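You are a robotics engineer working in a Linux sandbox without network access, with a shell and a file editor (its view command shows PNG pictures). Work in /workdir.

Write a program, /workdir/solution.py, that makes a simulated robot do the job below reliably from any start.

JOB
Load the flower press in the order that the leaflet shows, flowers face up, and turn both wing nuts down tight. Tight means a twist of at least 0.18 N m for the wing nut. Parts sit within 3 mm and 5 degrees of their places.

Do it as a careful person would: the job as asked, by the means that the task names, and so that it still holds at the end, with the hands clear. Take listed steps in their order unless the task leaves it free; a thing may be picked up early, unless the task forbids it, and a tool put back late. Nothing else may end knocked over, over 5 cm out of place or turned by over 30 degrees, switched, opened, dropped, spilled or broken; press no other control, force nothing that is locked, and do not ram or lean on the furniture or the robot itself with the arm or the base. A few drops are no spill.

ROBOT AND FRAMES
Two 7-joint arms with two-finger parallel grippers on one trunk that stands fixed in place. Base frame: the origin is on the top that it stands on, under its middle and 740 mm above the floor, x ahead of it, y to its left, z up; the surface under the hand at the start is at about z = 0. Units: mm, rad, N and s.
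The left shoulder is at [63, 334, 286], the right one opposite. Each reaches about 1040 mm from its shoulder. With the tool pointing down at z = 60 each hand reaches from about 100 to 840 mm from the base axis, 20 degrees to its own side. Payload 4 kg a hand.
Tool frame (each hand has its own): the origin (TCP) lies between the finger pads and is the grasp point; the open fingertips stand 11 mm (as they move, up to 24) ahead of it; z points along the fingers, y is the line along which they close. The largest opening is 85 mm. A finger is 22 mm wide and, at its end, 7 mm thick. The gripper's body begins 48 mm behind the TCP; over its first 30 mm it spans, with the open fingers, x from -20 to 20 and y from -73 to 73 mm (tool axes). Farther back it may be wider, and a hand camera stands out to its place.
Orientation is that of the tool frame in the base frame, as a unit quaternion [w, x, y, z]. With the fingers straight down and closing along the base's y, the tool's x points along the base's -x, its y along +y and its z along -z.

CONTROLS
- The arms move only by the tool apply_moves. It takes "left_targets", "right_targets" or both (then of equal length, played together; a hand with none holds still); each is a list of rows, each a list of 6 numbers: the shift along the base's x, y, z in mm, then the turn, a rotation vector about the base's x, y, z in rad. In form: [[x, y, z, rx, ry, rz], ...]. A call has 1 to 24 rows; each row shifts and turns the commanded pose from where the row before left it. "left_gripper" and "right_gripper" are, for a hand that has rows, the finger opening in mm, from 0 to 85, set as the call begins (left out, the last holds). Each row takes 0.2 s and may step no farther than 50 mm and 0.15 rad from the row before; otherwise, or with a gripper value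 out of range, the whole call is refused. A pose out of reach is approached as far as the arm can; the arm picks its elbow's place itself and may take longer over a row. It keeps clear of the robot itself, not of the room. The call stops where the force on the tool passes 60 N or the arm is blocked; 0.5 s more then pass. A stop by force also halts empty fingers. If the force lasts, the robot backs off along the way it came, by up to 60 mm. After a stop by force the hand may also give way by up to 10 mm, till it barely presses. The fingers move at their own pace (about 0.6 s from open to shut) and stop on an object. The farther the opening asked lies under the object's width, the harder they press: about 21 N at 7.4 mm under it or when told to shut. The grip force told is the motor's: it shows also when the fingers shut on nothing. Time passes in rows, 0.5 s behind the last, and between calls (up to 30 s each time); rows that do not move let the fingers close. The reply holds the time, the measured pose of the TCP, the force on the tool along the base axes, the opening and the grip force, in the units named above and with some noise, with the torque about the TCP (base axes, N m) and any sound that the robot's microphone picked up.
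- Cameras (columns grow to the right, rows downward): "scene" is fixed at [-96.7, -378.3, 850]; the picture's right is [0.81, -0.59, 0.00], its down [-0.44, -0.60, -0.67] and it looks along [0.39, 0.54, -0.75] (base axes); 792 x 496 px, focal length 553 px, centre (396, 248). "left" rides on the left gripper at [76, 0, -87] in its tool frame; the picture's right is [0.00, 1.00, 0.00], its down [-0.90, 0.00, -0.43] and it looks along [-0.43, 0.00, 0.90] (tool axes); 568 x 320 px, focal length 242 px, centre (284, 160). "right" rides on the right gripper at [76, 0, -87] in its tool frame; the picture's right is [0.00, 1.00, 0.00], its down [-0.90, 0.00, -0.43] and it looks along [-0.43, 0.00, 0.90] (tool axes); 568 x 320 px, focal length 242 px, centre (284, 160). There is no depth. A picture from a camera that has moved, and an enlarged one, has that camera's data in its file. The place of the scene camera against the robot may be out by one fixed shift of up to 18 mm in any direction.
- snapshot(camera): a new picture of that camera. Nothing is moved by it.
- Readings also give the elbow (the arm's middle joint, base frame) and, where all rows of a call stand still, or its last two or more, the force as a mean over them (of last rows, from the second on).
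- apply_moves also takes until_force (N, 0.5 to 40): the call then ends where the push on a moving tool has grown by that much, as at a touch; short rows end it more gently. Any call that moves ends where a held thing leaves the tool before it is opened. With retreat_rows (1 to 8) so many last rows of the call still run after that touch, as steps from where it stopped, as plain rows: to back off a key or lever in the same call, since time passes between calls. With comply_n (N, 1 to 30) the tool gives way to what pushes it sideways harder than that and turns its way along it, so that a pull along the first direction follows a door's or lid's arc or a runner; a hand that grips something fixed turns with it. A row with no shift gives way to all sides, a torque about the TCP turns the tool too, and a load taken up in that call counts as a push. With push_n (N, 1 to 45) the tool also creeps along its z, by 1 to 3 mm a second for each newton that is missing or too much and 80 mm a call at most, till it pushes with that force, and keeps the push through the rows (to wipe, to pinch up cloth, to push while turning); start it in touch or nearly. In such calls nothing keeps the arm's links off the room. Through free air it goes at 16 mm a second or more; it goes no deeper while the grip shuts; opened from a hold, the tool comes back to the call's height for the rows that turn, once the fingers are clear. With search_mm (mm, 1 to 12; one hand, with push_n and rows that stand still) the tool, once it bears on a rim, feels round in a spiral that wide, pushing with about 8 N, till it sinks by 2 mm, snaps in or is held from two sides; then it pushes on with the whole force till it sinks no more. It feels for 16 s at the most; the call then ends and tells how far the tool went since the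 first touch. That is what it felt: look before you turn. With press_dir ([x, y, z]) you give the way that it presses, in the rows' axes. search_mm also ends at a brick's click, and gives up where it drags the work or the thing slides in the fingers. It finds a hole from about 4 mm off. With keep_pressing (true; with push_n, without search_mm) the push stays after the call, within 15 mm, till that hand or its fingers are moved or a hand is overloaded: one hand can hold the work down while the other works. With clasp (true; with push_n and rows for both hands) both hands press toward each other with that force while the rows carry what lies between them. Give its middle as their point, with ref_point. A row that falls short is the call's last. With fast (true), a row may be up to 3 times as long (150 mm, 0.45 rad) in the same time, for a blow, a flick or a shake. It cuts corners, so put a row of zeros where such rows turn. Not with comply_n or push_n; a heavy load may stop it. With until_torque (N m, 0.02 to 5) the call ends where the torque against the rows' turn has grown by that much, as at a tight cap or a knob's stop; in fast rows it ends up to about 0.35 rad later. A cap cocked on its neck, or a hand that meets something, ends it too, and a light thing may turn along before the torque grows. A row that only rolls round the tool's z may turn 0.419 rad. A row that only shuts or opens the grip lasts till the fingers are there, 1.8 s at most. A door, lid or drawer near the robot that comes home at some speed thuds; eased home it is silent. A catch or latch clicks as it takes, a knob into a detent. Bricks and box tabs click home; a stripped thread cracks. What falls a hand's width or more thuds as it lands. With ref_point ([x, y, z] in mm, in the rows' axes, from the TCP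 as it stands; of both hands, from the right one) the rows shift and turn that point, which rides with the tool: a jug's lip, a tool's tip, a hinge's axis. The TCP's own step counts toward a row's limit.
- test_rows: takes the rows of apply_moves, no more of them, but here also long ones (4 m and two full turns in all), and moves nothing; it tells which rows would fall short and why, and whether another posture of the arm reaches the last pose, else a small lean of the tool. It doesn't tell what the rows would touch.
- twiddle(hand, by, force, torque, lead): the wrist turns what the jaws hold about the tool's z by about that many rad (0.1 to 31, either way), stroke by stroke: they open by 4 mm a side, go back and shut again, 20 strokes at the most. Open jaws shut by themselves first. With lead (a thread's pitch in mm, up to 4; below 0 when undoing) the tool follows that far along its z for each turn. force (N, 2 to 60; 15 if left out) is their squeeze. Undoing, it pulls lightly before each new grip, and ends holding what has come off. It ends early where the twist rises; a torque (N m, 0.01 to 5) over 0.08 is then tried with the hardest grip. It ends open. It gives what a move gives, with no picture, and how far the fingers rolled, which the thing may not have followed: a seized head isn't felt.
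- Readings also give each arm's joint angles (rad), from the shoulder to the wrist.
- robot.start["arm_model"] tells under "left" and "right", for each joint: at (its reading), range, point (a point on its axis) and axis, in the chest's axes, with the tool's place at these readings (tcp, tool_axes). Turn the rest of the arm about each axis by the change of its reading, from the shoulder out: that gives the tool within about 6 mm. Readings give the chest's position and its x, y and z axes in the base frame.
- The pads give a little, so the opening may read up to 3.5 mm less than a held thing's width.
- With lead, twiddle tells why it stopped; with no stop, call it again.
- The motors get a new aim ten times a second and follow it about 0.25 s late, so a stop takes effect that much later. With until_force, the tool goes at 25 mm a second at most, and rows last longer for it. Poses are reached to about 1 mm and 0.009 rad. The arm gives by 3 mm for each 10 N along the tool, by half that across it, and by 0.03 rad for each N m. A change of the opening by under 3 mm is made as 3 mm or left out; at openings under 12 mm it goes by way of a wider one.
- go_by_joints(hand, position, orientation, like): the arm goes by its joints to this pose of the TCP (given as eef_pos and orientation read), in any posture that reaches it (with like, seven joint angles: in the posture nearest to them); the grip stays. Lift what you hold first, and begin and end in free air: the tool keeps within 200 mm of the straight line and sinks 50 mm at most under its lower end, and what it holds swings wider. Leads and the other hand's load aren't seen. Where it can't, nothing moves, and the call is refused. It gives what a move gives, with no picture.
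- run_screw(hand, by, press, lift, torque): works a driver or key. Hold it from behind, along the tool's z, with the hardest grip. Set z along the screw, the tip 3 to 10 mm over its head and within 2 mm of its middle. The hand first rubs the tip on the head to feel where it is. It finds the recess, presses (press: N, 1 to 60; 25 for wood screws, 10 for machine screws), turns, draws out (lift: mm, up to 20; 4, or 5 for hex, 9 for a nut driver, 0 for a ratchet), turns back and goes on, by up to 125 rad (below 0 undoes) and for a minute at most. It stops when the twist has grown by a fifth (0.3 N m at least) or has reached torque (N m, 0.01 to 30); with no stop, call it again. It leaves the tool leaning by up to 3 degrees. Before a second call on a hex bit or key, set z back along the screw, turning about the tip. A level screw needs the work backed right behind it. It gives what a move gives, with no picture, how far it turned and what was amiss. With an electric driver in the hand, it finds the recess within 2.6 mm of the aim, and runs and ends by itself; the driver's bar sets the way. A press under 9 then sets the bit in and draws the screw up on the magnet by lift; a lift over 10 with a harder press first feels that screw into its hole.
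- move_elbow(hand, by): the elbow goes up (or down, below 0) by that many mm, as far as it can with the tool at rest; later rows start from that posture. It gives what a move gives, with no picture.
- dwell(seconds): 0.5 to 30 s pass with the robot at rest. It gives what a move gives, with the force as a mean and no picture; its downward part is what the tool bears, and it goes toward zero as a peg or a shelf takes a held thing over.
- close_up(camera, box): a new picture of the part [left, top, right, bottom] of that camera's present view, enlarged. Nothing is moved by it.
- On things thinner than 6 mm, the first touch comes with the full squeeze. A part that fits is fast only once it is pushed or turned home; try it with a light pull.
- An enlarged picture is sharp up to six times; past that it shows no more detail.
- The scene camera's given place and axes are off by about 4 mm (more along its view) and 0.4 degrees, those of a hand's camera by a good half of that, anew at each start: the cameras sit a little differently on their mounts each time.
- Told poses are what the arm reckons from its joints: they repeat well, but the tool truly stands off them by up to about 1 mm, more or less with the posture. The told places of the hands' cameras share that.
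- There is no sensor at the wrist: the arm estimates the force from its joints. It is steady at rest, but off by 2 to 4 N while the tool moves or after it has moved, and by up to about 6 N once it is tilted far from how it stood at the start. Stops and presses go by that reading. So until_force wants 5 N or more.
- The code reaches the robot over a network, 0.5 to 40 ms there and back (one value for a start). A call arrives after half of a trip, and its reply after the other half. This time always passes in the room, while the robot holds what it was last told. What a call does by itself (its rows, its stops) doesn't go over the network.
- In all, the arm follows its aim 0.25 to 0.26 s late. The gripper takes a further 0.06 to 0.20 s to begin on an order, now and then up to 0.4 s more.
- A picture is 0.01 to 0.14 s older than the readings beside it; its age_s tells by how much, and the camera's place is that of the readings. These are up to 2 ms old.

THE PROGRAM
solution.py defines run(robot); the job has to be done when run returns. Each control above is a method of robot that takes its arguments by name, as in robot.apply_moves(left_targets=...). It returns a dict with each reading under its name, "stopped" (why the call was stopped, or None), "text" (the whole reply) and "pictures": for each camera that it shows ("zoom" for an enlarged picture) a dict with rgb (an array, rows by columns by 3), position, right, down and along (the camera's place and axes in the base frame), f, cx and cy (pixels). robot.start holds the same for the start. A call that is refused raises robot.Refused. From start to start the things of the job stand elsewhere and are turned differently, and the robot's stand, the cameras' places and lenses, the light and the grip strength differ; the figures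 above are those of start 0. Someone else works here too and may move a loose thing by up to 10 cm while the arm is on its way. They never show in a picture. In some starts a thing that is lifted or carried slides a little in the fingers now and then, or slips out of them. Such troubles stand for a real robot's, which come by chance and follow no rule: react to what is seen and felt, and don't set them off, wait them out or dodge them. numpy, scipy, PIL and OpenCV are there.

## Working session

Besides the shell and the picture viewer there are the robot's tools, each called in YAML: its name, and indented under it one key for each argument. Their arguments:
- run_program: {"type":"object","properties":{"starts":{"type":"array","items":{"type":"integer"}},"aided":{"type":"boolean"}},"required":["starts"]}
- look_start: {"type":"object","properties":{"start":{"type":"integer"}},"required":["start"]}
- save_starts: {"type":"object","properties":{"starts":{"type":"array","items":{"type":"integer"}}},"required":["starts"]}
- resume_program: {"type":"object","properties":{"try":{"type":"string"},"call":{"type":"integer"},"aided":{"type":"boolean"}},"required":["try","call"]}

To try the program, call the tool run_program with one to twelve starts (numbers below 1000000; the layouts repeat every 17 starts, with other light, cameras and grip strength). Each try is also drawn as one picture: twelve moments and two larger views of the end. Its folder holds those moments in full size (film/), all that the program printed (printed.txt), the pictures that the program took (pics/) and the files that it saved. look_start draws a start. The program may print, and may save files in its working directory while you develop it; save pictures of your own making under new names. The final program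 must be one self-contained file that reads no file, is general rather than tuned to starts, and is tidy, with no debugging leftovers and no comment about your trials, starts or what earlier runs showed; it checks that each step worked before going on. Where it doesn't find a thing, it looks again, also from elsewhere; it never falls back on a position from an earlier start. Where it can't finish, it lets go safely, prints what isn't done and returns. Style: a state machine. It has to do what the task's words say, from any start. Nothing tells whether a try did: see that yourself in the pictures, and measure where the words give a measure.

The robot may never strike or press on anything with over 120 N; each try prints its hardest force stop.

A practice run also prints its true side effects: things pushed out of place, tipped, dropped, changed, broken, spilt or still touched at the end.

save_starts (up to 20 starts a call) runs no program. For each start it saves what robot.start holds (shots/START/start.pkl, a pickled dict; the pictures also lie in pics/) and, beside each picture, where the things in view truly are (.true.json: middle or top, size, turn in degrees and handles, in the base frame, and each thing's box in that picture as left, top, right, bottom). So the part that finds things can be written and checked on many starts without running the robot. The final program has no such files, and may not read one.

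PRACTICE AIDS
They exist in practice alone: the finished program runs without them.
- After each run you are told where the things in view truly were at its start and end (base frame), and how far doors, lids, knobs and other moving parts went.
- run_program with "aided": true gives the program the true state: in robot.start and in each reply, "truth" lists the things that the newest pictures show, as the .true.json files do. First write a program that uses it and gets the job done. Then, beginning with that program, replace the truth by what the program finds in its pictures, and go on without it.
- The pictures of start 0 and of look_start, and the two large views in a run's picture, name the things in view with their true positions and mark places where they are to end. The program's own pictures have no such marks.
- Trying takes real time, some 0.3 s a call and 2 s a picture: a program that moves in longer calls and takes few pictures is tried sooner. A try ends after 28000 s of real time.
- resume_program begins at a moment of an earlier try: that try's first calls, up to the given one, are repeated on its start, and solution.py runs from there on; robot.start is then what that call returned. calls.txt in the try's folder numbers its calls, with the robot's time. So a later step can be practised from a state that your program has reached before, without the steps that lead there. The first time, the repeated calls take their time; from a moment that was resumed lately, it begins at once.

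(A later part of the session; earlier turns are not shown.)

```bash
cd /workdir; cat dev/p8_job.py
```

```text
# ---------------------------------------------------------------------------------------------
# The job
# ---------------------------------------------------------------------------------------------

LOOKOUTS = [(x, y, 230.0) for y in (-300, -40, 220, 460) for x in (200, 420)]
PROBES = ((0, 0), (2, 0), (-2, 0), (0, 1.6), (0, -1.6))
DRAG_OPENING, SPREAD_OPENING = 14.0, 50.0
DRAG_PUSH, SLIDING_FORCE = 14.0, 15.0
BESIDE_KNOB, TIPPING_SLOPE = 30.0, 1.05
HANDOVER, HANDOVER_GAP = shift(380, 90, 380) @ turn(0, 0.6, 0), 30.0
RIGHTING_LEAN = 1.25
MOST_VISITS, MOST_STROKES = 12, 24

# A nut is turned under a push that holds the press on the mat up to well over the twist asked for.
START_PUSH, HOLDING_PUSH = 12.0, 30.0
COARSE_STEP, FINE_STEP = 0.4, 0.12
SOME_TWIST, AMPLE_TWIST = 0.12, 0.32
PRESS_FOLLOWS = 0.06


class Job:
    """The state machine: each state is a method that does one step, checks it and returns the next state."""

    def __init__(self, robot):
        self.rig = Rig(robot)
        self.bench = Bench(self.rig)
        self.arm = self.rig.arms["left"]
        self.thing = None
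        self.grip = None
        self.hold = None
        self.views = []
        self.failed = []
        self.lost_over_press = False
        self.end = None
        self.nut_height = None
        self.stroke_yaw = None
        self.strokes = 0
        self.twists = collections.defaultdict(list)
        self.lookouts = itertools.cycle(LOOKOUTS)

    def run(self):
        state, visits = self.begin, collections.Counter()
        while state:
            step = self.bench.layers, tuple(self.bench.nuts.items()), self.strokes, state.__name__
            visits[step] += 1
            if visits[step] > MOST_VISITS * (2 if state in (self.choose, self.look_around, self.examine) else 1):
                print(f"Giving up: '{state.__name__}' keeps failing.")
                break
            log('STATE', state.__name__)  #DBG
            try:
                state = state()
            except (Trouble, self.rig.robot.Refused) as trouble:
                print(f"Setback: {trouble}")
                state = self.recover

    # Helpers

    def use(self, arm):
        """Make an arm the working one, with the other out of its way."""
        self.arm = arm
        arm.other.withdraw()
        return arm

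    def look(self, thing=None):
        """A picture by the working hand; an enlarged one, if it is of a nut."""
        if thing is not None and thing.kind is NUT:
            return look_closely(self.arm, apply(thing.pose, (0, 0, NUT_MIDDLE)), 64)
        return look(self.rig, self.arm)

    def measure(self, views):
        """Measure the chosen thing where it lies."""
        thing, kind = self.thing, self.thing.kind
        if kind is NUT:
            fit = settle_nut(views, measure_nut(views, apply(thing.pose, (0, 0, NUT_MIDDLE))))
            thing.face_up = tilt(fit.pose) < 0.7
            # Before the press's wood the brass shows only faintly; under the table there is no nut.
            fit.support += 0.15 * (fit.pose[2, 3] > BASE.height) - (fit.pose[2, 3] < -9)
        else:
            fit = measure_layer(views, thing)
            if fit.support < 0.75:
                fit = max(fit, measure_fallen_layer(views, thing), key=lambda each: each.support + 0.05 * (each is fit))
                log('fallen', fit.support)  #DBG
            fit = settle_layer(views, kind, fit)
            share = face_shown(views, kind, fit.pose)
            thing.face_up = share > 0.5
            fit.support *= not 0.2 < share < 0.65
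        log('measure', kind.name, fit.support, fit.doubt, fit.pose[:3, 3], np.degrees([heading(fit.pose), tilt(fit.pose)]), thing.face_up)  #DBG
        if not fit.sound:
            raise Trouble(f"the {kind.name} is not where it seemed to be")
        thing.pose = aligned(fit.pose, thing.pose)

    def failed_at(self, thing):
        """The grips that have not worked on a thing where it lies now."""
        return [grip for place, grip in self.failed if np.linalg.norm((place - thing.place)[:2]) < 25]

    def plan_grip(self, thing, arms, views=()):
        """The best grip on a thing, as (cost, grip, thing)."""
        bench, failed = self.bench, self.failed_at(thing)
        strokes = {arm: self.plan_stroke(arm)[0] if thing.kind is NUT else 0.0 for arm in arms}

        def goal_strain(grip):
            if thing.kind in LAYERS and thing.face_up:
                return easiest(grip.arm, either_way(bench.seat), grip.hold(thing), thing.kind)[0]
            return strokes[grip.arm] if grip.part is NUT else min(strokes.values())

        cost, grip = choose_grip(arms, thing, bench.obstacles(thing), goal_strain, views, failed)
        return cost + 3 * (1 - thing.likeness) + 0.4 * len(failed), grip, thing

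    def plan_stroke(self, arm, ends=None):
        """The post on which this arm turns a nut best, as (strain, yaw, end)."""
        return min((*easiest_stroke(arm, self.bench.post(end)), end) for end in ends or self.bench.free_ends)

    def close_on(self, arm, kind):
        """Grip a thing. At a nut the fingers first feel down to its flange, so that they hold all of its hub."""
        if kind is NUT:
            arm.set_fingers(HUB_CLEAR)
            z0 = arm.pose[2, 3]  #DBG
            arm.feel_down_to(raised(arm.pose, -9), pace=2.0)
            log('flange', z0, arm.pose[2, 3], arm.opening, arm.read('wrist_force'))  #DBG
        if not -3.5 < arm.set_fingers(0) - kind.width < 1.8:
            raise Trouble(f"the fingers did not close on the {kind.name} as they should")

    def take(self):
        """Lower the open fingers round the chosen thing, or a part of it, then grip and lift it."""
        arm, thing, grip = self.arm, self.thing, self.grip
        arm.reach(grip.pose(thing, 22), within=1.0)
        missing = arm.feel_down_to(grip.pose(thing))
        if missing > 2.5 and thing.kind in LAYERS:
            # Spreading the fingers nudges a close neighbour aside.
            arm.set_fingers(min(grip.opening + 20, FULL_OPENING))
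            arm.set_fingers(grip.opening)
            log('spread', missing)  #DBG
            missing = arm.feel_down_to(grip.pose(thing))
        log('down', missing, arm.error(grip.pose(thing)))  #DBG
        if missing > {NUT: 2.0, WING_TIPS: 2.0, BOARD: 6.0}.get(grip.part, 3.5):
            raise Trouble(f"a finger meets something beside the {thing.kind.name}")
        self.close_on(arm, grip.part)
        log('closed', arm.opening)  #DBG
        self.set_hold(inverse(thing.pose) @ arm.pose)
        self.bench.forget(thing)
        arm.reach(raised(arm.pose, CARRY_HEIGHT - thing.solid()[:, 2].min()), pace=20.0)

    def lower_tips(self, point, opening):
        """Feel down to a point of the chosen layer with the handier arm. Returns the height still missing."""
        self.failed.append((self.thing.place, self.grip))
        poses = either_way(tool_pose(*point + (0, 0, fingertip(0)), heading(self.thing.pose)))
        arm, pose = min(itertools.product(self.rig.arms.values(), poses),
                        key=lambda plan: plan[0].strain(plan[1], opening) + plan[0].error(plan[1]) / 1000)
        self.use(arm).travel(raised(pose, 110), opening)
        arm.reach(raised(pose, 70))
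        return arm.feel_down_to(pose)

    def touch_face(self, across):
        """Set one hand's fingertips on the chosen card, so far beside its middle. Returns that arm."""
        self.lower_tips(apply(self.thing.pose, (0, across, 0)), DRAG_OPENING)
        return self.arm

    def pinch_faces(self, opening, height):
        """Lift a layer that stands on a long edge by its faces, if the fingertips find it at this height."""
        layer = self.thing if self.thing.face_up else turned_over(self.thing)
        pose = max(either_way(layer.pose), key=lambda way: way[2, 1])
        on_edge = np.array([BESIDE_KNOB, layer.kind.width / 2, layer.kind.height / 2])
        edge = apply(pose, on_edge)
        if self.lower_tips(np.r_[edge[:2], height], opening) < 10:
            log('pinch', edge, self.arm.pose[:3, 3])  #DBG
            self.arm.command([STILL] * 6, 0, comply_n=8.0)
            log('pinched', self.arm.opening, self.arm.pose[:3, 3], tilt(self.arm.pose @ DOWN), self.arm.read('wrist_force'))  #DBG
        if 2 < self.arm.opening < opening - 10:
            upright = flat_pose(*edge, heading(pose)) @ turn(np.pi / 2, 0, 0) @ shift(*-on_edge)
            self.set_hold(inverse(upright) @ self.arm.pose)
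            self.arm.reach(raised(self.arm.pose, 60), pace=10.0)

    def carried(self):
        """The held thing, where it is now."""
        return Thing(self.thing.kind, self.arm.pose @ inverse(self.hold))

    def set_hold(self, hold):
        self.hold = hold
        self.arm.load = np.zeros((0, 4)) if hold is None else load_balls(self.thing.kind, hold)

    def check_hold(self, view):
        """Measure anew how the held thing lies in the fingers. Returns how far it has slid."""
        held = self.carried()
        if self.arm.opening < held.kind.width - 5:
            raise Trouble(f"the {held.kind.name} has left the fingers")
        if held.kind is NUT:
            fit = fit_shape([view], NUT_SHAPE, [held.pose], (1, 0.5, 0, 0, 0, 0.03))
            log('nut hold', fit.support, inverse(self.arm.pose) @ fit.pose[:, 3])  #DBG
            if fit.support < 0.72:
                # Before wood the brass shows too faintly; the opening alone tells that the hub is held.
                return 0.0
        else:
            fit = measure_layer([view], held, IN_HAND)
        slip = nudge(difference(inverse(held.pose) @ fit.pose, np.eye(4)))
        if fit.doubt > 0.33 and abs(slip[0, 3]) < 3.5:
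            # With only the far end in sight, the place along the length is better known from the pick.
            slip[0, 3] = 0.0
        slide = np.abs(Thing(held.kind, slip).solid() - Thing(held.kind, np.eye(4)).solid()).max()
        log('hold', fit.support, fit.doubt, slide, difference(inverse(held.pose) @ fit.pose, np.eye(4)))  #DBG
        if fit.support < 0.6:
            raise Trouble(f"the {held.kind.name} does not lie well in the fingers")
        self.set_hold(inverse(slip) @ self.hold)
        return slide

    def let_go(self):
        self.arm.set_fingers(max(self.arm.opening + 13, WINGS_CLEAR))
        self.set_hold(None)

    def resting_hold(self):
        """The tool's pose that lays the held thing on the origin. What was toppled is tipped onto its underside."""
        if self.thing.kind in LAYERS and self.hold[1, 2] < -0.9:
            return turn(TIPPING_SLOPE, 0, 0) @ shift(0, self.thing.kind.width / 2, 0) @ self.hold
        if self.grip.part is self.thing.kind:
            return self.hold
        pose = tool_pose(0, 0, 0, 0, self.grip.lean if self.grip.makeshift else RIGHTING_LEAN)
        rim = apply(pose @ inverse(self.hold), drum(10.5, 0))
        return shift(*-rim[rim[:, 2].argmin()]) @ pose

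    def note_nut(self, end):
        """A nut is, or is about to be, on a post. It may have caught the thread, so it must not be lifted."""
        self.set_hold(None)
        self.bench.nuts[end] = False
        self.end, self.nut_height, self.strokes = end, THREAD_START, 0
        self.twists.clear()

    def tool_at_nut(self, place, yaw):
        return tool_pose(*place[:2], self.nut_height + NUT_TIPS + fingertip(NUT.width), yaw)

    # States: getting to know the table

    def begin(self):
        pictures = self.rig.robot.start["pictures"]
        self.bench.note_room([View(pictures[name], self.rig, self.rig.arms.get(name)) for name in pictures])
        for arm in self.rig.arms.values():
            arm.rise_to(FREE_HEIGHT + 30)
        return self.survey

    def survey(self):
        for arm in (self.arm, self.arm.other):
            arm.withdraw()
        views = [look(self.rig, arm) for arm in (None, *self.rig.arms.values())]
        self.bench.note_room(views)
        self.bench.note(views)
        log('survey', self.bench.press is not None and self.bench.press[:3, 3], *[(t.kind.name[:4], t.place[:2].round().tolist(), round(float(t.likeness), 2), bool(t.face_up)) for t in self.bench.loose])  #DBG
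        return self.choose

    def look_around(self):
        """Something is missing: look from the next of several places over the table."""
        point = next(self.lookouts)
        arm = self.use(min(self.rig.arms.values(), key=lambda arm: arm.strain(hover_pose(arm, point))))
        arm.travel(hover_pose(arm, point), FULL_OPENING, ROUGHLY)
        self.bench.note([look(self.rig), self.look()])
        return self.choose

    def calibrate(self):
        """Find how a hand's camera sits on its mount, from views all round the empty base."""
        bench = self.bench
        arm = self.use(next(arm for arm in (self.arm, self.arm.other) if not arm.calibrated))
        poses = [tool_pose(*bench.press[:2, 3], 165, heading(bench.press) + eighth * np.pi / 4) for eighth in range(8)]
        poses = sorted(poses, key=arm.strain)[:max(3, sum(arm.strain(pose) < 0.6 for pose in poses))]
        if arm.strain(poses[-1]) < 1.5:
            poses.sort(key=lambda pose: arm.posture(pose)[0][6] * -np.sign(arm.read("joint angles")[6]))
            views = []
            for index in np.unique(np.linspace(0, len(poses) - 1, 4).round().astype(int)):
                arm.travel(poses[index], FULL_OPENING, ROUGHLY)
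                views.append(self.look())
            seen = bench.sight_press(views[-1:], 0.6)
            fit = fit_edges(views, outline_of(BASE), bench.press if seen is None else seen, ON_TABLE, calibrate=True)
            log('calibrate', arm.side, len(views), fit.support, fit.doubt, fit.pose[:3, 3], difference(fit.mount, CAMERA_MOUNT) * [1, 1, 1, 1e3, 1e3, 1e3])  #DBG
            if not fit.sound:
                bench.press_known = False
                raise Trouble("the pictures of the base do not agree")
            arm.mount, bench.press = fit.mount, fit.pose
        arm.calibrated = True
        return self.choose

    def choose(self):
        """Decide what comes next, and with which hand."""
        bench, arms = self.bench, self.rig.arms.values()
        if not bench.press_known:
            return self.look_around
        if not all(arm.calibrated for arm in arms):
            return self.calibrate
        if not all(bench.nuts.values()):
            return self.return_to_nut
        if bench.top is BOARD and bench.better_place() is not None:
            return self.slide_press
        if not bench.left_to_do():
            return None
        if self.lost_over_press and not any(bench.in_press(thing) and thing.likeness > 0.6
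                                            and not self.failed_at(thing) for thing in bench.candidates()):
            return self.feel_press
        if not bench.candidates():
            return self.look_around
        _, self.grip, self.thing = min((self.plan_grip(thing, arms) for thing in bench.candidates()), key=first)
        log('choose', self.thing.kind.name, self.thing.place, self.thing.face_up, _, self.grip.arm.side, self.grip.part.name, self.grip.along, self.grip.yaw, self.grip.lean, self.grip.opening)  #DBG
< truncated lines 299-408 >
...lit(np.r_[way + (0, 0, descent), 0, 0, 0], 2.0), push_n=DRAG_PUSH)
        log('drag', way, arm.pose[:3, 3], arm.read('wrist_force'))  #DBG
        arm.rise_to(120)
        thing.pose = flat_pose(*thing.place + way, heading(thing.pose))
        return self.examine

    def part_cards(self):
        """Two cards touch on a rest, which a drag would take along: press a finger on each, and spread them."""
        arm = self.touch_face(crowded_side(self.views, self.thing) * self.thing.kind.width / 2)
        for opening in np.linspace(DRAG_OPENING, SPREAD_OPENING, 4):
            arm.command([STILL] * 4, opening, push_n=DRAG_PUSH, keep_pressing=True)
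            log('part', arm.opening, arm.pose[:3, 3], arm.read('wrist_force'))  #DBG
        arm.rise_to(120)
        return self.examine

    def turn_over(self):
        """A layer lies face down: hold it upright between the hands, and take it from its other side."""
        giver, taker, kind = self.arm, self.arm.other, self.thing.kind
        toward = np.sign(taker.shoulder[1]) * np.pi / 2
        giver.travel(raised(giver.pose, 100), within=ROUGHLY)
        giver.travel(HANDOVER @ tool_pose(0, 0, 0, toward, (np.pi + self.grip.lean) / 2))
        self.check_hold(self.look())
        layer = turned_over(self.carried())
        layer.pose = max(either_way(layer.pose), key=lambda way: way[2, 0])
        held_at = apply(inverse(layer.pose), giver.pose[:3, 3])[0]
        grip = Grip(taker, kind, held_at + HANDOVER_GAP * (1 if held_at < 6 else -1), 0, 0, kind.width + 20)
        taker.travel(grip.pose(layer, 70), grip.opening)
        taker.reach(grip.pose(layer, -3), pace=10.0, within=1.5)
        log('handover', held_at, taker.error(grip.pose(layer, -3)))  #DBG
        self.close_on(taker, kind)
        self.let_go()
        self.arm, self.thing, self.grip = taker, layer, grip
        self.set_hold(inverse(layer.pose) @ taker.pose)
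        giver.reach(giver.pose @ shift(0, 0, -70), pace=20.0)
        self.use(taker)
        self.check_hold(self.look())
        strain, _ = easiest(taker, either_way(self.bench.seat), self.hold, kind)
        return self.bring_layer if strain < 1.5 else self.put_back

    def move_nut(self):
        """A nut is hemmed in or lies on its side: take it by its wings, to stand it on a free place."""
        arm, grip = self.use(self.grip.arm), self.grip
        self.failed.append((self.thing.place, grip))
        arm.travel(raised(grip.pose(self.thing), 100), grip.opening)
        self.take()
        return self.put_back

    # States: a layer

    def bring_layer(self):
        """Carry the layer to the press, and measure both in the same pictures."""
        arm, bench, kind, views = self.arm, self.bench, self.thing.kind, []
        _, above = easiest(arm, either_way(raised(bench.press, CARRY_HEIGHT + 8)), self.hold, kind)
        camera_ahead = abs((self.hold @ arm.mount)[0, 3])
        for viewpoint in viewpoints(arm, above @ self.hold, BASE.length / 2 - camera_ahead, 110):
            arm.travel(viewpoint, within=ROUGHLY)
            view = self.look()
            self.check_hold(view)
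            if not face_shown([view], kind, self.carried().pose):
                self.thing.kind = VENT if kind is VIOLET else kind
                raise Trouble(f"the {kind.name} does not show its face")
            views.append(view.without(self.carried().solid(1.5)))
        return self.thread_layer if bench.measure_press(views) else self.bring_layer

    def thread_layer(self):
        """Lower the layer onto both posts; where it rests on one, try again a little to the side."""
        arm = self.arm
        press = aligned(self.bench.press, self.carried().pose)
        arm.travel(raised(press, CARRY_HEIGHT) @ self.hold)
        arm.reach(raised(press, POST_TOP + 9) @ self.hold, pace=10.0)
        self.check_hold(self.look())
        for probe in PROBES:
            place = press @ shift(*probe, 0)
            arm.reach(raised(place, POST_TOP + 5) @ self.hold, pace=10.0, within=0.5)
            missing = arm.feel_down_to(raised(place, POST_TOP - 10) @ self.hold)
            log('in', probe, missing, difference(inverse(place) @ self.carried().pose, np.eye(4)) * [1, 1, 1, 80, 80, 80], arm.read('wrist_force'))  #DBG
            if max(missing, self.check_hold(self.look())) < 5:
                return self.lower_layer
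            arm.reach(raised(arm.pose, 18 - missing), pace=10.0)
        arm.reach(raised(arm.pose, 30), pace=15.0)
        return self.check_press

    def check_press(self):
        """The layer does not go on, so the free hand takes a clear look at the press."""
        helper = self.arm.other
        self.arm.withdraw()
        helper.travel(hover_pose(helper, apply(self.bench.press, (0, 0, 165))), FULL_OPENING, ROUGHLY)
        self.bench.measure_press([look(self.rig, helper)])
        helper.withdraw()
        return self.bring_layer

    def lower_layer(self):
        arm, layer = self.arm, self.carried()
        tips = apply(self.hold, finger_outline(layer.kind.width))[:, 2].min()
        pose = raised(arm.pose, self.bench.height + max(-tips, 0) + 0.5 - layer.place[2])
        if arm.feel_down_to(pose) > 3:
            arm.feel_down_to(pose)
        log('seat', arm.pose[2, 3] - pose[2, 3], tips, arm.read('wrist_force'))  #DBG
        self.let_go()
        return self.inspect_layer

    def inspect_layer(self):
        arm, bench, kind = self.arm, self.bench, self.thing.kind
        arm.reach(raised(arm.pose, 110), pace=25.0)
        view = self.look()
        with contextlib.suppress(Trouble):
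            bench.measure_press([view.without(Thing(kind, bench.seat).solid(3))])
        fit = fit_edges([view], outline_of(kind), bench.seat, ON_POSTS, 4.0)
        layer = Thing(kind, fit.pose, face_shown([view], kind, fit.pose) > 0.65)
        log('inspect', fit.support, layer.face_up, difference(fit.pose, bench.seat))  #DBG
        if fit.support < 0.5 or not bench.seated(layer):
            raise Trouble(f"the {kind.name} does not lie in its place")
        return self.count_layer

    def count_layer(self):
        print(f"The {self.thing.kind.name} is in the press.")
        self.bench.forget(self.thing)
        self.bench.layers += 1
        self.bench.home = self.bench.press
        self.failed.clear()
        self.lost_over_press = False
        return self.choose

    # States: a wing nut

    def slide_press(self):
        """Slide the press over the mat by its top board."""
        bench, goal = self.bench, self.bench.better_place()
        board, way = bench.top_layer, goal @ inverse(bench.press)
        _, grip = choose_grip(self.rig.arms.values(), board, bench.obstacles(board),
                              lambda each: each.arm.strain(way @ each.pose(board)))
        log('slide', _, grip.arm.side, grip.along, grip.lean, goal[:3, 3] - bench.press[:3, 3])  #DBG
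        arm = self.use(grip.arm)
        arm.travel(grip.pose(board, 100), grip.opening)
        if bench.measure_press([self.look()]):
            arm.reach(grip.pose(bench.top_layer, 30), within=2.0)
            if arm.feel_down_to(grip.pose(bench.top_layer)) > 6:
                raise Trouble("a finger meets something beside the top board")
            self.close_on(arm, BOARD)
            grasp = inverse(bench.press) @ arm.pose
            arm.line(goal @ grasp, pace=5.0, until_force=SLIDING_FORCE)
            press = arm.pose @ inverse(grasp)
            bench.press = flat_pose(*press[:2, 3], 0, heading(press))
            self.let_go()
            arm.reach(raised(arm.pose, 100), pace=25.0)
            bench.measure_press([self.look()])
        return self.choose

    def bring_nut(self):
        """Carry the nut to a free post, measure the post's top, and set the nut on it."""
        arm, bench = self.arm, self.bench
        _, self.stroke_yaw, self.end = self.plan_stroke(arm)
        log('stroke plan', _, self.stroke_yaw, self.end)  #DBG
        axes = turn(0, 0, self.stroke_yaw - heading(self.hold))
        arm.travel(shift(*bench.post(self.end) + (0, 0, 60)) @ axes @ self.hold)
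        if not bench.measure_press([self.look().without(self.carried().solid(5))]):
            return self.bring_nut
        post, views = bench.post(self.end), []
        for viewpoint in viewpoints(arm, shift(*post + (0, 0, 25)) @ axes @ self.hold, -25, 28):
            arm.reach(viewpoint, within=ROUGHLY)
            views.append(look_closely(arm, post, 40).without(self.carried().solid(4)))
        fit = fit_shape(views, POST_SHAPE, [shift(*post + step) for step in grid((-3, 0, 3), (-3, 0, 3), (0,))],
                        (1, 1, 1, 0, 0, 0))
        log('post', fit.support, fit.pose[:3, 3], fit.pose[:3, 3] - post)  #DBG
        if fit.support < 0.75:
            raise Trouble("the post is not where it was")
        self.check_hold(self.look(self.carried()))
        arm.reach(shift(*fit.pose[:2, 3], POST_TOP + 9) @ axes @ self.hold, within=0.5)
        return self.set_nut

    def set_nut(self):
        """Lower the nut onto the post, and feel round for it if it does not sink."""
        arm, hold = self.arm, self.hold
        if arm.opening < NUT.width - 5:
            raise Trouble("the wing nut has slid in the fingers")
        self.note_nut(self.end)
        arm.feel_down_to(raised(arm.pose, THREAD_START + hold[2, 3] - arm.pose[2, 3]))
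        log('nut down', (arm.pose @ inverse(hold))[:3, 3], arm.read('wrist_force'))  #DBG
        for search in ({}, {"search_mm": 3.0}):
            if arm.pose[2, 3] - hold[2, 3] > THREAD_START + 1.6 and arm.opening > NUT.width - 5:
                arm.command([STILL] * 4, push_n=START_PUSH, **search)
                log('searched', search, (arm.pose @ inverse(hold))[:3, 3])  #DBG
        if abs(arm.pose[2, 3] - hold[2, 3] - THREAD_START) > 2.2 or arm.opening < NUT.width - 5:
            raise Trouble("the wing nut may not be on its post")
        return self.turn_nut

    def turn_nut(self):
        """One clockwise stroke. The nut is tight once the twist has grown amply, or takes the press along."""
        arm, bench, twists = self.arm, self.bench, self.twists[self.arm]
        push = HOLDING_PUSH if self.strokes else START_PUSH
        arm.check(arm.command([STILL] * 4, push_n=push, keep_pressing=True))
        bench.measure_press([self.look()])
        resting_yaw, tight = heading(bench.press), False
        low = self.strokes > 10 or self.nut_height < STACK_TOP + 1.8
        remaining = np.pi + wrap(heading(arm.pose) - self.stroke_yaw)
        n0 = len(twists)  #DBG
        while remaining > 0.03 and not tight:
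            step = min(remaining, FINE_STEP if low else COARSE_STEP)
            arm.roll(-step, push)
            remaining -= step
            twists.append(arm.read("moment")[2])
            growth = np.mean(twists[-3:]) - np.median(twists)
            low = low or twists[-1] - np.median(twists) > AMPLE_TWIST
            if low and (growth > SOME_TWIST or len(twists) < 12 or remaining <= 0.03):
                bench.measure_press([self.look()])
                tight = growth > AMPLE_TWIST or wrap(resting_yaw - heading(bench.press)) > PRESS_FOLLOWS
        log('stroke', self.strokes, np.array(twists[n0:]), 'turned', wrap(resting_yaw - heading(bench.press)), 'F', arm.read('wrist_force'), arm.opening, arm.pose[:3, 3], 'base', np.median(twists), 'h', self.nut_height)  #DBG
        self.nut_height -= 0.4 * THREAD_PITCH
        self.strokes += 1
        place = arm.pose[:2, 3]
        arm.ease_off()
        arm.set_fingers(WINGS_CLEAR)
        arm.reach(self.tool_at_nut(place, heading(arm.pose)), within=2.5)
        if tight or self.strokes == MOST_STROKES:
            return self.count_nut if tight and self.nut_height < STACK_TOP + 2.5 else self.abandon_nut
        return self.regrip_nut

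    def regrip_nut(self):
        """Roll back with open fingers; the nut, seen from both sides, is then taken by its hub."""
        arm = self.arm
        nut = Thing(NUT, shift(*arm.pose[:2, 3], self.nut_height))
        views = [self.look(nut)]
        for _ in range(2):
            arm.roll(np.pi / 2)
            arm.raise_elbow()
        views.append(self.look(nut))
        fit = fit_shape(views, NUT_SHAPE, [nut.pose @ turn(0, 0, yaw) for yaw in HALF_TURN], (1, 1, 1, 0, 0, 0.06))
        log('regrip', self.strokes, fit.support, fit.pose[:3, 3], difference(fit.pose, nut.pose)[:3])  #DBG
        if fit.support < 0.62:
            if self.strokes < 2:
                del self.bench.nuts[self.end]
            raise Trouble("no wing nut is seen on the post")
        yaw = self.stroke_yaw + wrap(heading(fit.pose) - NUT_FLAT - self.stroke_yaw + 1.2, np.pi) - 1.2
        pose = self.tool_at_nut(fit.pose[:2, 3], yaw)
        arm.reach(raised(pose, max(arm.pose[2, 3] - pose[2, 3], 0)), opening=WINGS_CLEAR)
        arm.reach(pose, pace=8.0, within=0.7)
        self.close_on(arm, NUT)
        self.nut_height = min(self.nut_height, arm.pose[2, 3] - ON_FLANGE)
        return self.turn_nut

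    def return_to_nut(self):
        """After a setback, go back to the nut that is on its post but not tight."""
        bench = self.bench
        plans = [(self.plan_stroke(arm, [self.end]), arm) for arm in self.rig.arms.values()]
        (_, self.stroke_yaw, _), arm = min(plans, key=lambda plan: plan[0][0] - 0.5 * bool(self.twists[plan[1]]))
        self.use(arm).travel(tool_pose(*bench.post(self.end) + (0, 0, 100), self.stroke_yaw - np.pi), WINGS_CLEAR)
        if not bench.measure_press([self.look()]):
            return self.return_to_nut
        arm.reach(tool_pose(*bench.post(self.end) + (0, 0, 55), self.stroke_yaw - np.pi))
        return self.regrip_nut

    def count_nut(self):
        self.arm.reach(raised(self.arm.pose, 45), pace=15.0)
        print("A wing nut is tight.")
        self.bench.nuts[self.end] = True
        self.failed.clear()
        return self.choose

    def abandon_nut(self):
        print("Giving up: a wing nut does not come down tight on the top board.")
        return None

    # The end

    def leave(self):
        """Set down what is held, take the hands away, and tell what is not done."""
        for arm in (self.arm, self.arm.other):
            with contextlib.suppress(Trouble, self.rig.robot.Refused):
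                if len(arm.load):
                    arm.feel_down_to(raised(arm.pose, -self.carried().solid()[:, 2].min()))
                    self.let_go()
                elif arm.read("grip_force") > 5:
                    arm.ease_off()
                    arm.set_fingers(FULL_OPENING)
                arm.withdraw()
        left = self.bench.left_to_do()
        print("Not done: " + "; ".join(left) + "." if left else "The press is loaded and both wing nuts are tight.")


def run(robot):
    job = Job(robot)
    try:
        job.run()
    finally:
        job.leave()
```

```bash
cd /workdir; sed -n 295,412p dev/p8_job.py
```

```text
        if not bench.candidates():
            return self.look_around
        _, self.grip, self.thing = min((self.plan_grip(thing, arms) for thing in bench.candidates()), key=first)
        log('choose', self.thing.kind.name, self.thing.place, self.thing.face_up, _, self.grip.arm.side, self.grip.part.name, self.grip.along, self.grip.yaw, self.grip.lean, self.grip.opening)  #DBG
        return self.examine

    # States: taking a part

    def examine(self):
        """Look at the chosen thing from near by, since it may have been moved."""
        arm, bench = self.use(self.grip.arm), self.bench
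        self.failed.append((self.thing.place, self.grip))
        arm.travel(raised(self.grip.pose(self.thing), 150), self.grip.opening, ROUGHLY)
        bench.forget(self.thing)
        bench.note([self.look()])
        there = [thing for thing in bench.candidates() if same(thing, self.thing)]
        if not there:
            return self.choose if bench.candidates() else self.survey
        self.thing, self.views = there[0], []
        for viewpoint in viewpoints(arm, raised(self.grip.pose(self.thing), 100), 0, 45):
            arm.travel(viewpoint, within=ROUGHLY)
            self.views.append(self.look(self.thing))
        self.measure(self.views)
        self.failed.pop()
        thing, tries = self.thing, len(self.failed_at(self.thing))
        if thing.kind is NUT and (end := bench.post_under(thing)):
            if end not in bench.nuts:
                self.note_nut(end)
            return self.survey
        if thing.kind in LAYERS and bench.seated(thing):
            return self.count_layer
        if thing.kind in LAYERS and bench.layers and bench.seated(Thing(thing.kind, thing.pose)):
            raise Trouble("that is only the card on top of the stack")
        slope = abs(thing.pose[2, 1])
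        if thing.kind in LAYERS and slope > (0.64 if thing.kind is BOARD or tries % 2 else 0.87):
            return self.lay_flat
        toppled = thing.kind is NUT and not thing.face_up
        self.grip = self.plan_grip(thing, [arm] + [arm.other] * toppled, self.views)[1]
        log('grip', self.grip.arm.side, self.grip.part.name, self.grip.along, self.grip.yaw, self.grip.lean, self.grip.opening)  #DBG
        if thing.kind in (NUT, BOARD):
            return self.pick if self.grip.part is thing.kind else self.move_nut
        if thing.on_rest:
            return self.part_cards if tries % 3 < 2 and crowded_side(self.views, thing) else self.pick
        return self.drag if (tries % 6 < 5 if slope > 0.17 else tries % 3 == 2) else self.pick

    def pick(self):
        arm, thing, grip = self.arm, self.thing, self.grip
        self.failed.append((thing.place, grip))
        arm.travel(raised(grip.pose(thing), 100), grip.opening)
        arm.reach(grip.pose(thing, 42), pace=20.0)
        self.measure(self.views + [self.look(thing)])
        if arm.error(grip.pose(thing, 42)) > 25:
            raise Trouble(f"the {thing.kind.name} lies otherwise than it seemed")
        self.take()
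        self.check_hold(self.look(self.carried()))
        self.failed.pop()
        if thing.kind is NUT:
            return self.bring_nut
        return self.bring_layer if thing.face_up else self.turn_over

    # States: putting right what has slipped or fallen

    def recover(self):
        """After a setback, empty the hand gently and take a new look at everything."""
        arm = self.arm
        if self.hold is not None and arm.set_fingers(0) > 2:
            return self.put_back
        if self.hold is not None and self.thing.kind in LAYERS:
            self.lost_over_press |= Thing(BASE, self.bench.press).distance(self.carried().place * (1, 1, 0)) < 30
        self.set_hold(None)
        if arm.read("grip_force") > 5:
            arm.ease_off()
            self.let_go()
        return self.survey

    def put_back(self):
        """Lay the held thing on the rest that it came from, or else on a free part of the table."""
        arm = self.use(self.arm)
        arm.rise_to(CARRY_HEIGHT + 25)
        self.failed.append((self.thing.place, self.grip))
        strain, place = easiest(arm, either_way(self.thing.pose), self.hold, self.thing.kind)
        at_home = self.thing.on_rest and strain < 1.5
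        pose = place @ self.hold if at_home else self.bench.free_spot(arm, self.resting_hold())
        log('spot', pose[:3, 3], heading(pose), arm.strain(pose))  #DBG
        arm.travel(raised(pose, CARRY_HEIGHT))
        arm.feel_down_to(raised(pose, -1))
        self.let_go()
        if self.thing.kind is VENT:
            self.bench.spare_vent = pose[:3, 3]
        return self.survey

    def feel_press(self):
        """A layer that fell over the press may stand against the posts, where it is hard to see: feel for it."""
        arm, bench = self.use(self.arm), self.bench
        arm.travel(hover_pose(arm, apply(bench.press, (0, 0, 185))), FULL_OPENING, ROUGHLY)
        if not bench.measure_press([self.look()]):
            return self.choose
        self.lost_over_press = False
        self.thing = Thing(bench.wanted, raised(bench.seat, bench.wanted.width / 2) @ turn(np.pi / 2, 0, 0))
        self.pinch_faces(FULL_OPENING, POST_TOP - 11)
        return self.recover

    def lay_flat(self):
        """A layer leans too steeply to be gripped across: take it by its faces, to tip it over on a free place."""
        self.pinch_faces(SPREAD_OPENING, self.thing.solid()[:, 2].max() - 23)
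        return self.recover

    def drag(self):
        """Slide a card that leans on something, or is hemmed in, with the fingertips on its face."""
        thing = self.thing
        arm = self.touch_face(np.clip(40 * thing.pose[2, 1], -8, 8))
        way = way_out(thing, self.bench.obstacles(thing), self.rig.fixtures)
        descent = -0.6 * way @ thing.pose[:3, 2] / thing.pose[2, 2]
        arm.command([STILL] * 3 + split(np.r_[way + (0, 0, descent), 0, 0, 0], 2.0), push_n=DRAG_PUSH)
        log('drag', way, arm.pose[:3, 3], arm.read('wrist_force'))  #DBG
        arm.rise_to(120)
        thing.pose = flat_pose(*thing.place + way, heading(thing.pose))
        return self.examine
```

```bash
cd /workdir; cat dev/p7_bench.py dev/p6_grips.py
```

```text
# ---------------------------------------------------------------------------------------------
# What is known about the table
# ---------------------------------------------------------------------------------------------

MOVED = 20.0


class Bench:
    """The press, what it holds so far, and the loose things as they were last seen."""

    def __init__(self, rig):
        self.rig = rig
        self.leaflet, self.leaflet_likeness = None, 0.25
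        self.press, self.press_known, self.home = None, False, None
        self.layers = 0
        self.nuts = {}
        self.loose = []
        self.spare_vent = np.zeros(3)
        self.bare = np.zeros(table_points(0).shape[:2], np.uint8)

    @property
    def top(self):
        return LAYERS[self.layers - 1] if self.layers else BASE

    @property
    def height(self):
        return BASE.height + sum(kind.height for kind in LAYERS[:self.layers])

    @property
    def wanted(self):
        return (LAYERS + (NUT,))[self.layers]

    @property
    def seat(self):
        """Where the next layer belongs."""
        return raised(self.press, self.height)

    @property
    def top_layer(self):
        return Thing(self.top, raised(self.seat, -self.top.height))

    @property
    def free_ends(self):
        return [end for end in ENDS if end not in self.nuts]

    def post(self, end):
        """The middle of a post's top."""
        return apply(self.press, (end * POST_X, 0, POST_TOP))

    def block(self, length, width, height, x=0.0):
        return Thing(Kind("block", length, width, height), self.press @ shift(x, 0, 0))

    def obstacles(self, thing):
        """What the fingers must not meet when they take this thing."""
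        others = [other for other in self.loose if other.likeness > 0.6 and not same(other, thing)]
        knobs = [Thing(KNOB, other.pose) for other in others if other.kind is BOARD]
        posts = [self.block(40, 40, 72, end * POST_X) if end in self.nuts else self.block(8, 8, POST_TOP, end * POST_X)
                 for end in ENDS]
        knobs += [Thing(KNOB, self.top_layer.pose)] * (self.top is BOARD)
        return others + knobs + posts + [Thing(BASE, self.press), self.block(BASE.length, BOARD.width, self.height)]

    def candidates(self):
        """The loose things that may be the next part. A violet blotter on its face looks like a vent card."""
        things = [thing for thing in self.loose if thing.kind is self.wanted]
        plain = [thing for thing in self.loose if thing.kind is VENT and thing.likeness > 0.6]
        if self.wanted is VIOLET and not any(thing.likeness > 0.6 for thing in things):
            plain.sort(key=lambda thing: np.linalg.norm(thing.place - self.spare_vent))
            things += [Thing(VIOLET, thing.pose, False, thing.likeness) for thing in plain[1:]]
        sure = [thing for thing in things if thing.likeness > 0.6]
        return list(filter(self.in_press, sure)) or list(filter(self.in_the_way, sure)) or things

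    def in_the_way(self, thing):
        """Whether a vent card lies partly on the press or on another part. It must then go in before its twin."""
        rim = apply(thing.pose, border(VENT, -8, 0)) * (1, 1, 0)
        gaps = [other.distance(rim + (0, 0, other.place[2])).min() for other in self.obstacles(thing)]
        return thing.kind is VENT and thing.likeness > 0.75 and min(gaps) < 0.5

    def in_press(self, thing):
        """Whether a rough sighting may be of a layer on the stack."""
        if self.press is None or thing.kind is NUT:
            return False
        offset = inverse(self.press) @ aligned(thing.pose, self.press)
        return abs(offset[0, 3]) < 60 and abs(offset[1, 3]) < 38 and abs(heading(offset)) < 0.25

    def post_under(self, nut):
        """The end whose post a nut sits on, or None."""
        return next((end for end in ENDS if np.all(np.abs(self.post(end) - nut.place) < (7, 7, 16))), None)

    def note_room(self, views):
        """Find the walls and the leaflet, which the arms have to keep off."""
        self.rig.mat_corner[1] = min(self.rig.mat_corner[1], find_mat_edge(views))
        score, pose = find_leaflet(views)
        log('leaflet', score, pose is not None and pose[:2, 3])  #DBG
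        if score > min(self.leaflet_likeness, 0.7):
            self.leaflet, self.leaflet_likeness, self.rig.furniture = pose, score, leaflet_balls(pose)

    def clean(self, view):
        """A picture less the leaflet, whose drawings look like the parts."""
        return view if self.leaflet is None else view.without(leaflet_solid(self.leaflet))

    def sight_press(self, views, least):
        """The press's rough pose, if some picture shows it well enough."""
        matches = [(find_press(self.clean(view), self.top, self.height), view) for view in views]
        (score, pose), _ = max(matches, key=lambda match: match[0][0] * match[1].trust)
        if score < least:
            return None
        return pose if self.press is None else aligned(pose, self.press)

    def off_press(self, pose):
        """How far the posts of a press at this pose are from where they are known to be."""
        return max(np.linalg.norm(apply(pose, (end * POST_X, 0, POST_TOP)) - self.post(end)) for end in ENDS)

    def fit_base(self, views, guess, spread, reach):
        """Measure the press by those edges of its base that the cards leave in sight."""
        if self.layers:
            stack = [Thing(VENT, raised(guess, height)).solid(1.0) for height in (BASE.height, self.height - 4)]
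            views = [view.without(np.vstack(stack)) for view in views]
        return fit_edges(views, outline_of(BASE), guess, spread, reach)

    def fit_press(self, views, guess):
        if self.top is BOARD:
            return fit_shape(views, PRESS_SHAPE, [guess], (2, 2, 0, 0, 0, 0.02))
        fit = self.fit_base(views, guess, ON_TABLE, 8.0)
        if self.off_press(fit.pose) < 3:
            return self.fit_base(views, self.press, UNMOVED, 3.0)
        return self.fit_base(views, flat_pose(*fit.pose[:2, 3], 0, heading(fit.pose)), ON_TABLE, 4.0)

    def press_gone(self, views):
        """Whether a hand's camera shows bare mat where the press was."""
        points = apply(self.press, border(BASE, -8, BASE.height))
        return any(np.sum(view.colours_at(points) == LABEL["mat"]) > 3 for view in views if view.arm)

    def measure_press(self, views):
        """Measure the press where it was, or else where it now seems to be. Tells whether it has stayed."""
        fit, gone = self.fit_press(views, self.press), self.press_gone(views)
        seen = self.sight_press(views, 0.6) if gone or fit.support < 0.85 else None
        if seen is not None and (gone or self.off_press(seen) < 3 * MOVED):
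            fit = max(fit, self.fit_press(views, seen), key=lambda each: each.support + 0.05 * (each is fit))
        log('press', fit.support, fit.doubt, fit.pose[:3, 3], np.degrees(heading(fit.pose)), seen is not None and self.off_press(seen), gone)  #DBG
        if gone and not fit.sound and seen is None:
            self.press_known = False
            raise Trouble("the press is not where it was")
        pose = fit.pose if fit.sound else seen if gone else self.press
        stayed, self.press = self.off_press(pose) < MOVED, pose
        return stayed

    def is_loose(self, thing):
        """False for what is not needed any more, lies off the mat, or is only a sight of the press."""
        if thing.kind not in LAYERS[self.layers:] + (NUT,) or not self.rig.on_mat(thing.place):
            return False
        return thing.kind is self.wanted or not self.in_press(thing)

    def sight_nuts(self, view):
        """The wing nuts on the table and, once the top board is on, those that lie on it."""
        if self.top is not BOARD:
            return find_nuts(view)
        stack = self.block(BOARD.length, BOARD.width, POST_TOP + NUT_MIDDLE)
        on_top = [nut for nut in find_nuts(view, STACK_TOP + 4) if stack.distance(nut.place) < 8]
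        return on_top + find_nuts(view.without(stack.solid()))

    def note(self, views):
        """Bring the press and the loose things up to date with some pictures."""
        if not self.press_known or self.press_gone(views):
            seen = self.sight_press(views, 0.75)
            log('sight press', self.press_known, seen is not None and seen[:3, 3])  #DBG
            if seen is not None:
                self.press, self.press_known = seen, True
        posts = [self.block(44, 44, 80, end * POST_X).solid() for end in self.nuts]
        views = [self.clean(view).without(*posts) for view in views]
        things = [thing for thing in self.loose if not any(view.covers(thing) for view in views)]
        for view in views:
            labels = view.colours_at(table_points(0))
            self.bare[labels != UNSEEN] = labels[labels != UNSEEN] <= LABEL["mat"]
            for thing in find_layers(view) + self.sight_nuts(view):
                thing.likeness *= view.trust
                things.append(thing)
        self.loose = []
        for thing in sorted(filter(self.is_loose, things), key=lambda thing: -thing.likeness):
            if not any(same(thing, other) for other in self.loose):
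                self.loose.append(thing)
        kinds = [thing.kind for thing in self.loose]
        if VIOLET in kinds and VENT in kinds:
            self.spare_vent = self.loose[kinds.index(VENT)].place

    def forget(self, thing):
        self.loose = [other for other in self.loose if not same(other, thing)]

    def free_spot(self, arm, pose):
        """A pose of the tool, given near the origin, moved along the table to where hand and load have room."""
        points = table_points(0)
        room = cv2.distanceTransform(self.bare * self.rig.on_mat(points), cv2.DIST_L2, 3) * RASTER
        balls = arm.hand(pose, FULL_OPENING, arm.load)
        balls, spots = balls[balls[:, 2] - balls[:, 3] < 50], []
        for (x, y, _), yaw in itertools.product(points[::4, ::4][room[::4, ::4] > 30], 2 * HALF_TURN[::2]):
            spot = flat_pose(x, y, 0, yaw)
            cells = np.int32((apply(spot, balls[:, :3]) - points[0, 0]) @ MAT_AXES[:3, 1::-1] / RASTER + 0.5)
            least = np.min(room[tuple(np.clip(cells, 0, np.subtract(room.shape, 1)).T)] - balls[:, 3])
            near = min(np.linalg.norm(each.shoulder[:2] - (x, y)) for each in self.rig.arms.values())
            cramped = max(0, 20 - least) / 10 + max(0, 160 - x) / 80 + max(0, 300 - near) / 60
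            spots.append((cramped + arm.error(spot @ pose) / 800, spot @ pose))
        if not spots:
            raise Trouble("there is no free place on the table")
        spots = sorted(((cost + arm.strain(spot), spot) for cost, spot in sorted(spots, key=first)[:2000]), key=first)
        return min(spots[:20], key=lambda spot: spot[0] + arm.route(righted(raised(spot[1], CARRY_HEIGHT)))[0])[1]

    def better_place(self):
        """Where the closed press should be slid, or None: to give a hand room at a post, and in the end back."""
        def cost(step):
            strain = min(easiest_stroke(arm, self.post(end) + step)[0] for arm in arms for end in self.free_ends)
            room = np.min(Thing(BASE, shift(*step) @ self.press).distance(others[:, :3]) - others[:, 3])
            return strain + np.linalg.norm(step) / 80 + max(0.0, 12 - room) / 6 * step.any()

        if not self.free_ends:
            stray = difference(aligned(self.press, self.home), self.home)
            return aligned(self.home, self.press) if np.linalg.norm(stray[:2]) > 30 or abs(stray[5]) > 0.3 else None
        arms = self.rig.arms.values()
        others = np.vstack([self.rig.fixtures,
                            *((*nut.place, NUT.length / 2) for nut in self.loose if nut.likeness > 0.6)])
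        if (present := cost(np.zeros(3))) < 1.2:
            return None
        step = min(grid(*[range(-60, 61, 20)] * 2, (0,)), key=cost)
        return shift(*step) @ self.press if cost(step) < present - 0.5 else None

    def seated(self, thing):
        """Whether a layer lies on the stack face up. Off a post it would be far more askew than this."""
        miss = difference(aligned(thing.pose, self.press), self.seat)
        return thing.face_up and np.all(np.abs(miss) < (11, 11, 9, 0.1, 0.1, 0.1))

    def left_to_do(self):
        steps = [f"the {kind.name} is not in the press" for kind in LAYERS[self.layers:]]
        return steps + ["a wing nut is not tight"] * (len(ENDS) - sum(self.nuts.values()))


# ---------------------------------------------------------------------------------------------
# Choosing a hand, a grip and places to look from
# ---------------------------------------------------------------------------------------------

# How high a thing's underside is carried, to pass over the posts and the knob.
CARRY_HEIGHT = 88.0

# How high the fingertips stand over a gripped thing's underside.
NUT_TIPS, BACKED_TIPS, CARD_TIPS = 5.0, -1.2, -4.8

# Openings of the fingers that pass a nut's wings, and that pass its hub but not its flange.
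WINGS_CLEAR, HUB_CLEAR = 47.0, 18.3

# How high the TCP stands over a nut's underside when the fingertips bear on its flange.
ON_FLANGE = 25.5


def part_of(thing, kind):
    """A thing itself, an upright nut's wings, or a toppled nut's wing tips with x the way that its top points."""
    pose = thing.pose
    if kind is WING_FACES:
        return Thing(kind, raised(pose, OVER_HUB))
    if kind is WING_TIPS:
        return Thing(kind, flat_pose(*apply(pose, (0, 0, WING_TIP))[:2], max(pose[2, 3] - 11, 0.0),
                                     np.arctan2(pose[1, 2], pose[0, 2])))
    return thing


@dataclass(frozen=True)
class Grip:
    arm: Arm
    part: Kind
    along: float
    yaw: float
    lean: float
    opening: float

    @property
    def makeshift(self):
        """Whether it only serves to carry a nut to a better place."""
        return self.part is WING_FACES or self.part is WING_TIPS and bool(self.yaw or self.lean)

    def hold(self, thing):
        """The tool's pose in the gripped part's frame, with the fingertips at most brushing the table."""
        thing, kind = part_of(thing, self.part), self.part
        lowest = NUT_TIPS if kind is NUT else BACKED_TIPS if kind is BOARD or thing.backed else CARD_TIPS
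        hold = (tool_pose(self.along, 0, lowest + FINGER_HALF_WIDTH * np.sin(self.lean), self.yaw, self.lean)
                @ shift(0, 0, -fingertip(kind.width)))
        tips = apply(thing.pose @ hold, finger_outline(kind.width))
        return raised(hold, max(0.0, BACKED_TIPS - tips[:, 2].min()))

    def pose(self, thing, above=0.0):
        return part_of(thing, self.part).pose @ raised(self.hold(thing), above)


def finger_outline(opening):
    """Points round both fingers, the tips' first."""
    return np.array([(x, side * (opening / 2 + y), fingertip(opening) - height)
                     for height, thickness in ((0, 7), (8, 9), (16, 13), (30, 19), (45, 25)) for side in (-1, 1)
                     for y in (0, thickness) for x in (-FINGER_HALF_WIDTH, 0, FINGER_HALF_WIDTH)])


def load_balls(kind, hold):
    """Small balls round the edge of a held thing, in the tool frame."""
    points = apply(inverse(hold), border(kind, 0, kind.height / 2))
    return np.c_[points, np.full(len(points), 3.0)]


def easiest(arm, places, hold, kind):
    """Of the poses that a held thing may be given, the one that the arm reaches best, as (strain, pose)."""
    load = load_balls(kind, hold)
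    return min(((arm.strain(place @ hold, kind.width + 14, load), place) for place in places), key=first)


def easiest_stroke(arm, post):
    """The yaw at which a clockwise half turn on a post is best begun, as (strain, yaw)."""
    yaws = np.arange(24) * np.pi / 12
    poses = [tool_pose(post[0], post[1], post[2] + 18, yaw) for yaw in yaws]
    strains = np.array([arm.strain(pose, WINGS_CLEAR) for pose in poses])
    last_joint = np.array([arm.posture(pose)[0][6] for pose in poses])
    strains += 10 * (np.abs(last_joint - np.roll(last_joint, 1)) > np.pi)
    strokes = np.array([np.roll(strains, back) for back in range(-1, 13)])
    return min(zip(strokes.max(axis=0) + 0.2 * strokes.mean(axis=0), yaws))


def clutter(views, points):
    """The share of some points under which even the clearest picture shows more than the bare mat."""
    labels = [view.colours_at(points) for view in views]
    return min([np.mean(seen > LABEL["mat"]) for seen in labels if np.all(seen != UNSEEN)], default=0.0)


def crowded_side(views, thing):
    """The side of a card (-1 or 1) on which another one leaves a finger no room, or else 0."""
    def share(side):
        strip = apply(thing.pose, grid(np.linspace(-30, 30, 7), side * np.array([34, 37]), (thing.kind.height,)))
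        labels = np.hstack([view.colours_at(strip) for view in views])
        return np.isin(labels, [LABEL[kind.colour] for kind in LAYERS[:-1]]).sum() / max(np.sum(labels != UNSEEN), 7)

    return max((0, *ENDS), key=lambda side: share(side) if side else 0.4)


def possible_grips(arms, thing):
    """A nut is best taken by its hub, and anything else across its width."""
    part = thing.kind if thing.kind is not NUT else WING_FACES if thing.face_up else WING_TIPS
    hub = itertools.product(arms, [NUT] * (part is WING_FACES), (0,), (-NUT_FLAT, np.pi - NUT_FLAT), (0,), (40, 32, 26))
    across = itertools.product(arms, [part], [x for x in (0, -12, 12, -24, 24) if abs(x) < part.length / 3],
                               (0, np.pi), (0, 0.2, 0.35, 0.5, 0.65), part.width + np.array([14, 9, 5]))
    return itertools.starmap(Grip, itertools.chain(hub, across))


def choose_grip(arms, thing, obstacles, goal_strain, views=(), failed=()):
    """The grip that is easiest at the thing and at its goal and leaves the fingers room, as (cost, grip)."""
    best = np.inf, None
    for grip in possible_grips(arms, thing):
        thin_and_backed = grip.part.height < 5 and part_of(thing, grip.part).backed
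        cost = (4.0 if thin_and_backed else 0.8) * grip.lean + abs(grip.along) / 50 + 1.5 * grip.makeshift
        cost += 0.4 * (grip.along * np.cos(grip.yaw) < -5 - 100 * grip.lean ** 2)
        cost += max(0, grip.part.width + 14 - grip.opening) / 25
        cost += np.linalg.norm(thing.place - grip.arm.shoulder) / 1500
        cost += sum(0.6 * (other.makeshift == grip.makeshift) for other in failed)
        cost += sum(0.4 * (other.along == grip.along) + 0.2 * (other.opening == grip.opening)
                    for other in failed if other.arm is grip.arm)
        if cost >= best[0]:
            continue
        pose = grip.pose(thing)
        cost += 0.1 * abs(wrap(heading(pose) - heading(grip.arm.pose)))
        fingers = apply(pose, finger_outline(grip.opening))
        room = min([other.distance(fingers).min() for other in obstacles], default=np.inf)
        cost += max(0.0, 4 - room) ** 2 / (4 if thing.kind is NUT else 8) + 2 * clutter(views, fingers[:12])
        cost += grip.arm.strain(pose, grip.opening)
        if cost < best[0]:
            cost += 0.3 * grip.arm.strain(raised(pose, 120), grip.opening) + goal_strain(grip)
        if cost < best[0]:
            best = cost, grip
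    return best


def turned_over(thing):
    """The same layer, described with its other face up."""
    return Thing(thing.kind, thing.pose @ shift(0, 0, thing.kind.height) @ DOWN)


def way_out(thing, obstacles, fixtures):
    """The shift that takes a card downhill, or else to where it has most room, but not against a fixture."""
    def merit(step):
        edges = apply(thing.pose, grid(np.linspace(-80, 80, 9), (-27, 27), (0,)) + step)
        room = min(np.mean(np.minimum(other.distance(edges), 15)) for other in obstacles)
        jam = max(0.0, -gap(np.c_[edges, np.zeros(len(edges))], fixtures))
        way = thing.pose[:3, :3] @ step
        return room - 4 * jam + 0.03 * way[0] - 5 * way[2] * bool(step[1]) - 4 * bool(step[0])

    steps = np.array([(0, -40, 0), (0, 40, 0), (-70, 0, 0), (70, 0, 0)])
    return thing.pose[:3, :3] @ max(steps, key=merit) * (1, 1, 0)


def viewpoints(arm, pose, ahead, aside):
    """Two easy poses a good way apart, if possible one to each side of this one; the nearer comes first."""
    axes, pairs = turn(0, 0, heading(pose)), []
    both_sides = (-aside, aside), (aside - 10, aside + 45), (10 - aside, -45 - aside)
    for sides, up, back in itertools.product(both_sides, (0, 50), (0, 30, 60, 90)):
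        poses = [shift(*apply(axes, (ahead - back, side, up))) @ pose for side in sides]
        cost = 0.8 * bool(sum(sides)) + up / 100 + back / 120
        pairs.append((cost + sum(arm.strain(each, arm.opening) for each in poses), poses))
    return sorted(min(pairs, key=first)[1], key=arm.error)


def hover_pose(arm, point):
    """An easy pose of the tool at a point, not far from its present yaw."""
    poses = [tool_pose(*point, yaw, lean) for yaw in np.arange(12) * np.pi / 6 for lean in (0.0, 0.3)]
    return min(poses, key=lambda pose: arm.strain(pose) + 0.1 * np.linalg.norm(difference(pose, arm.pose)[3:]))
```

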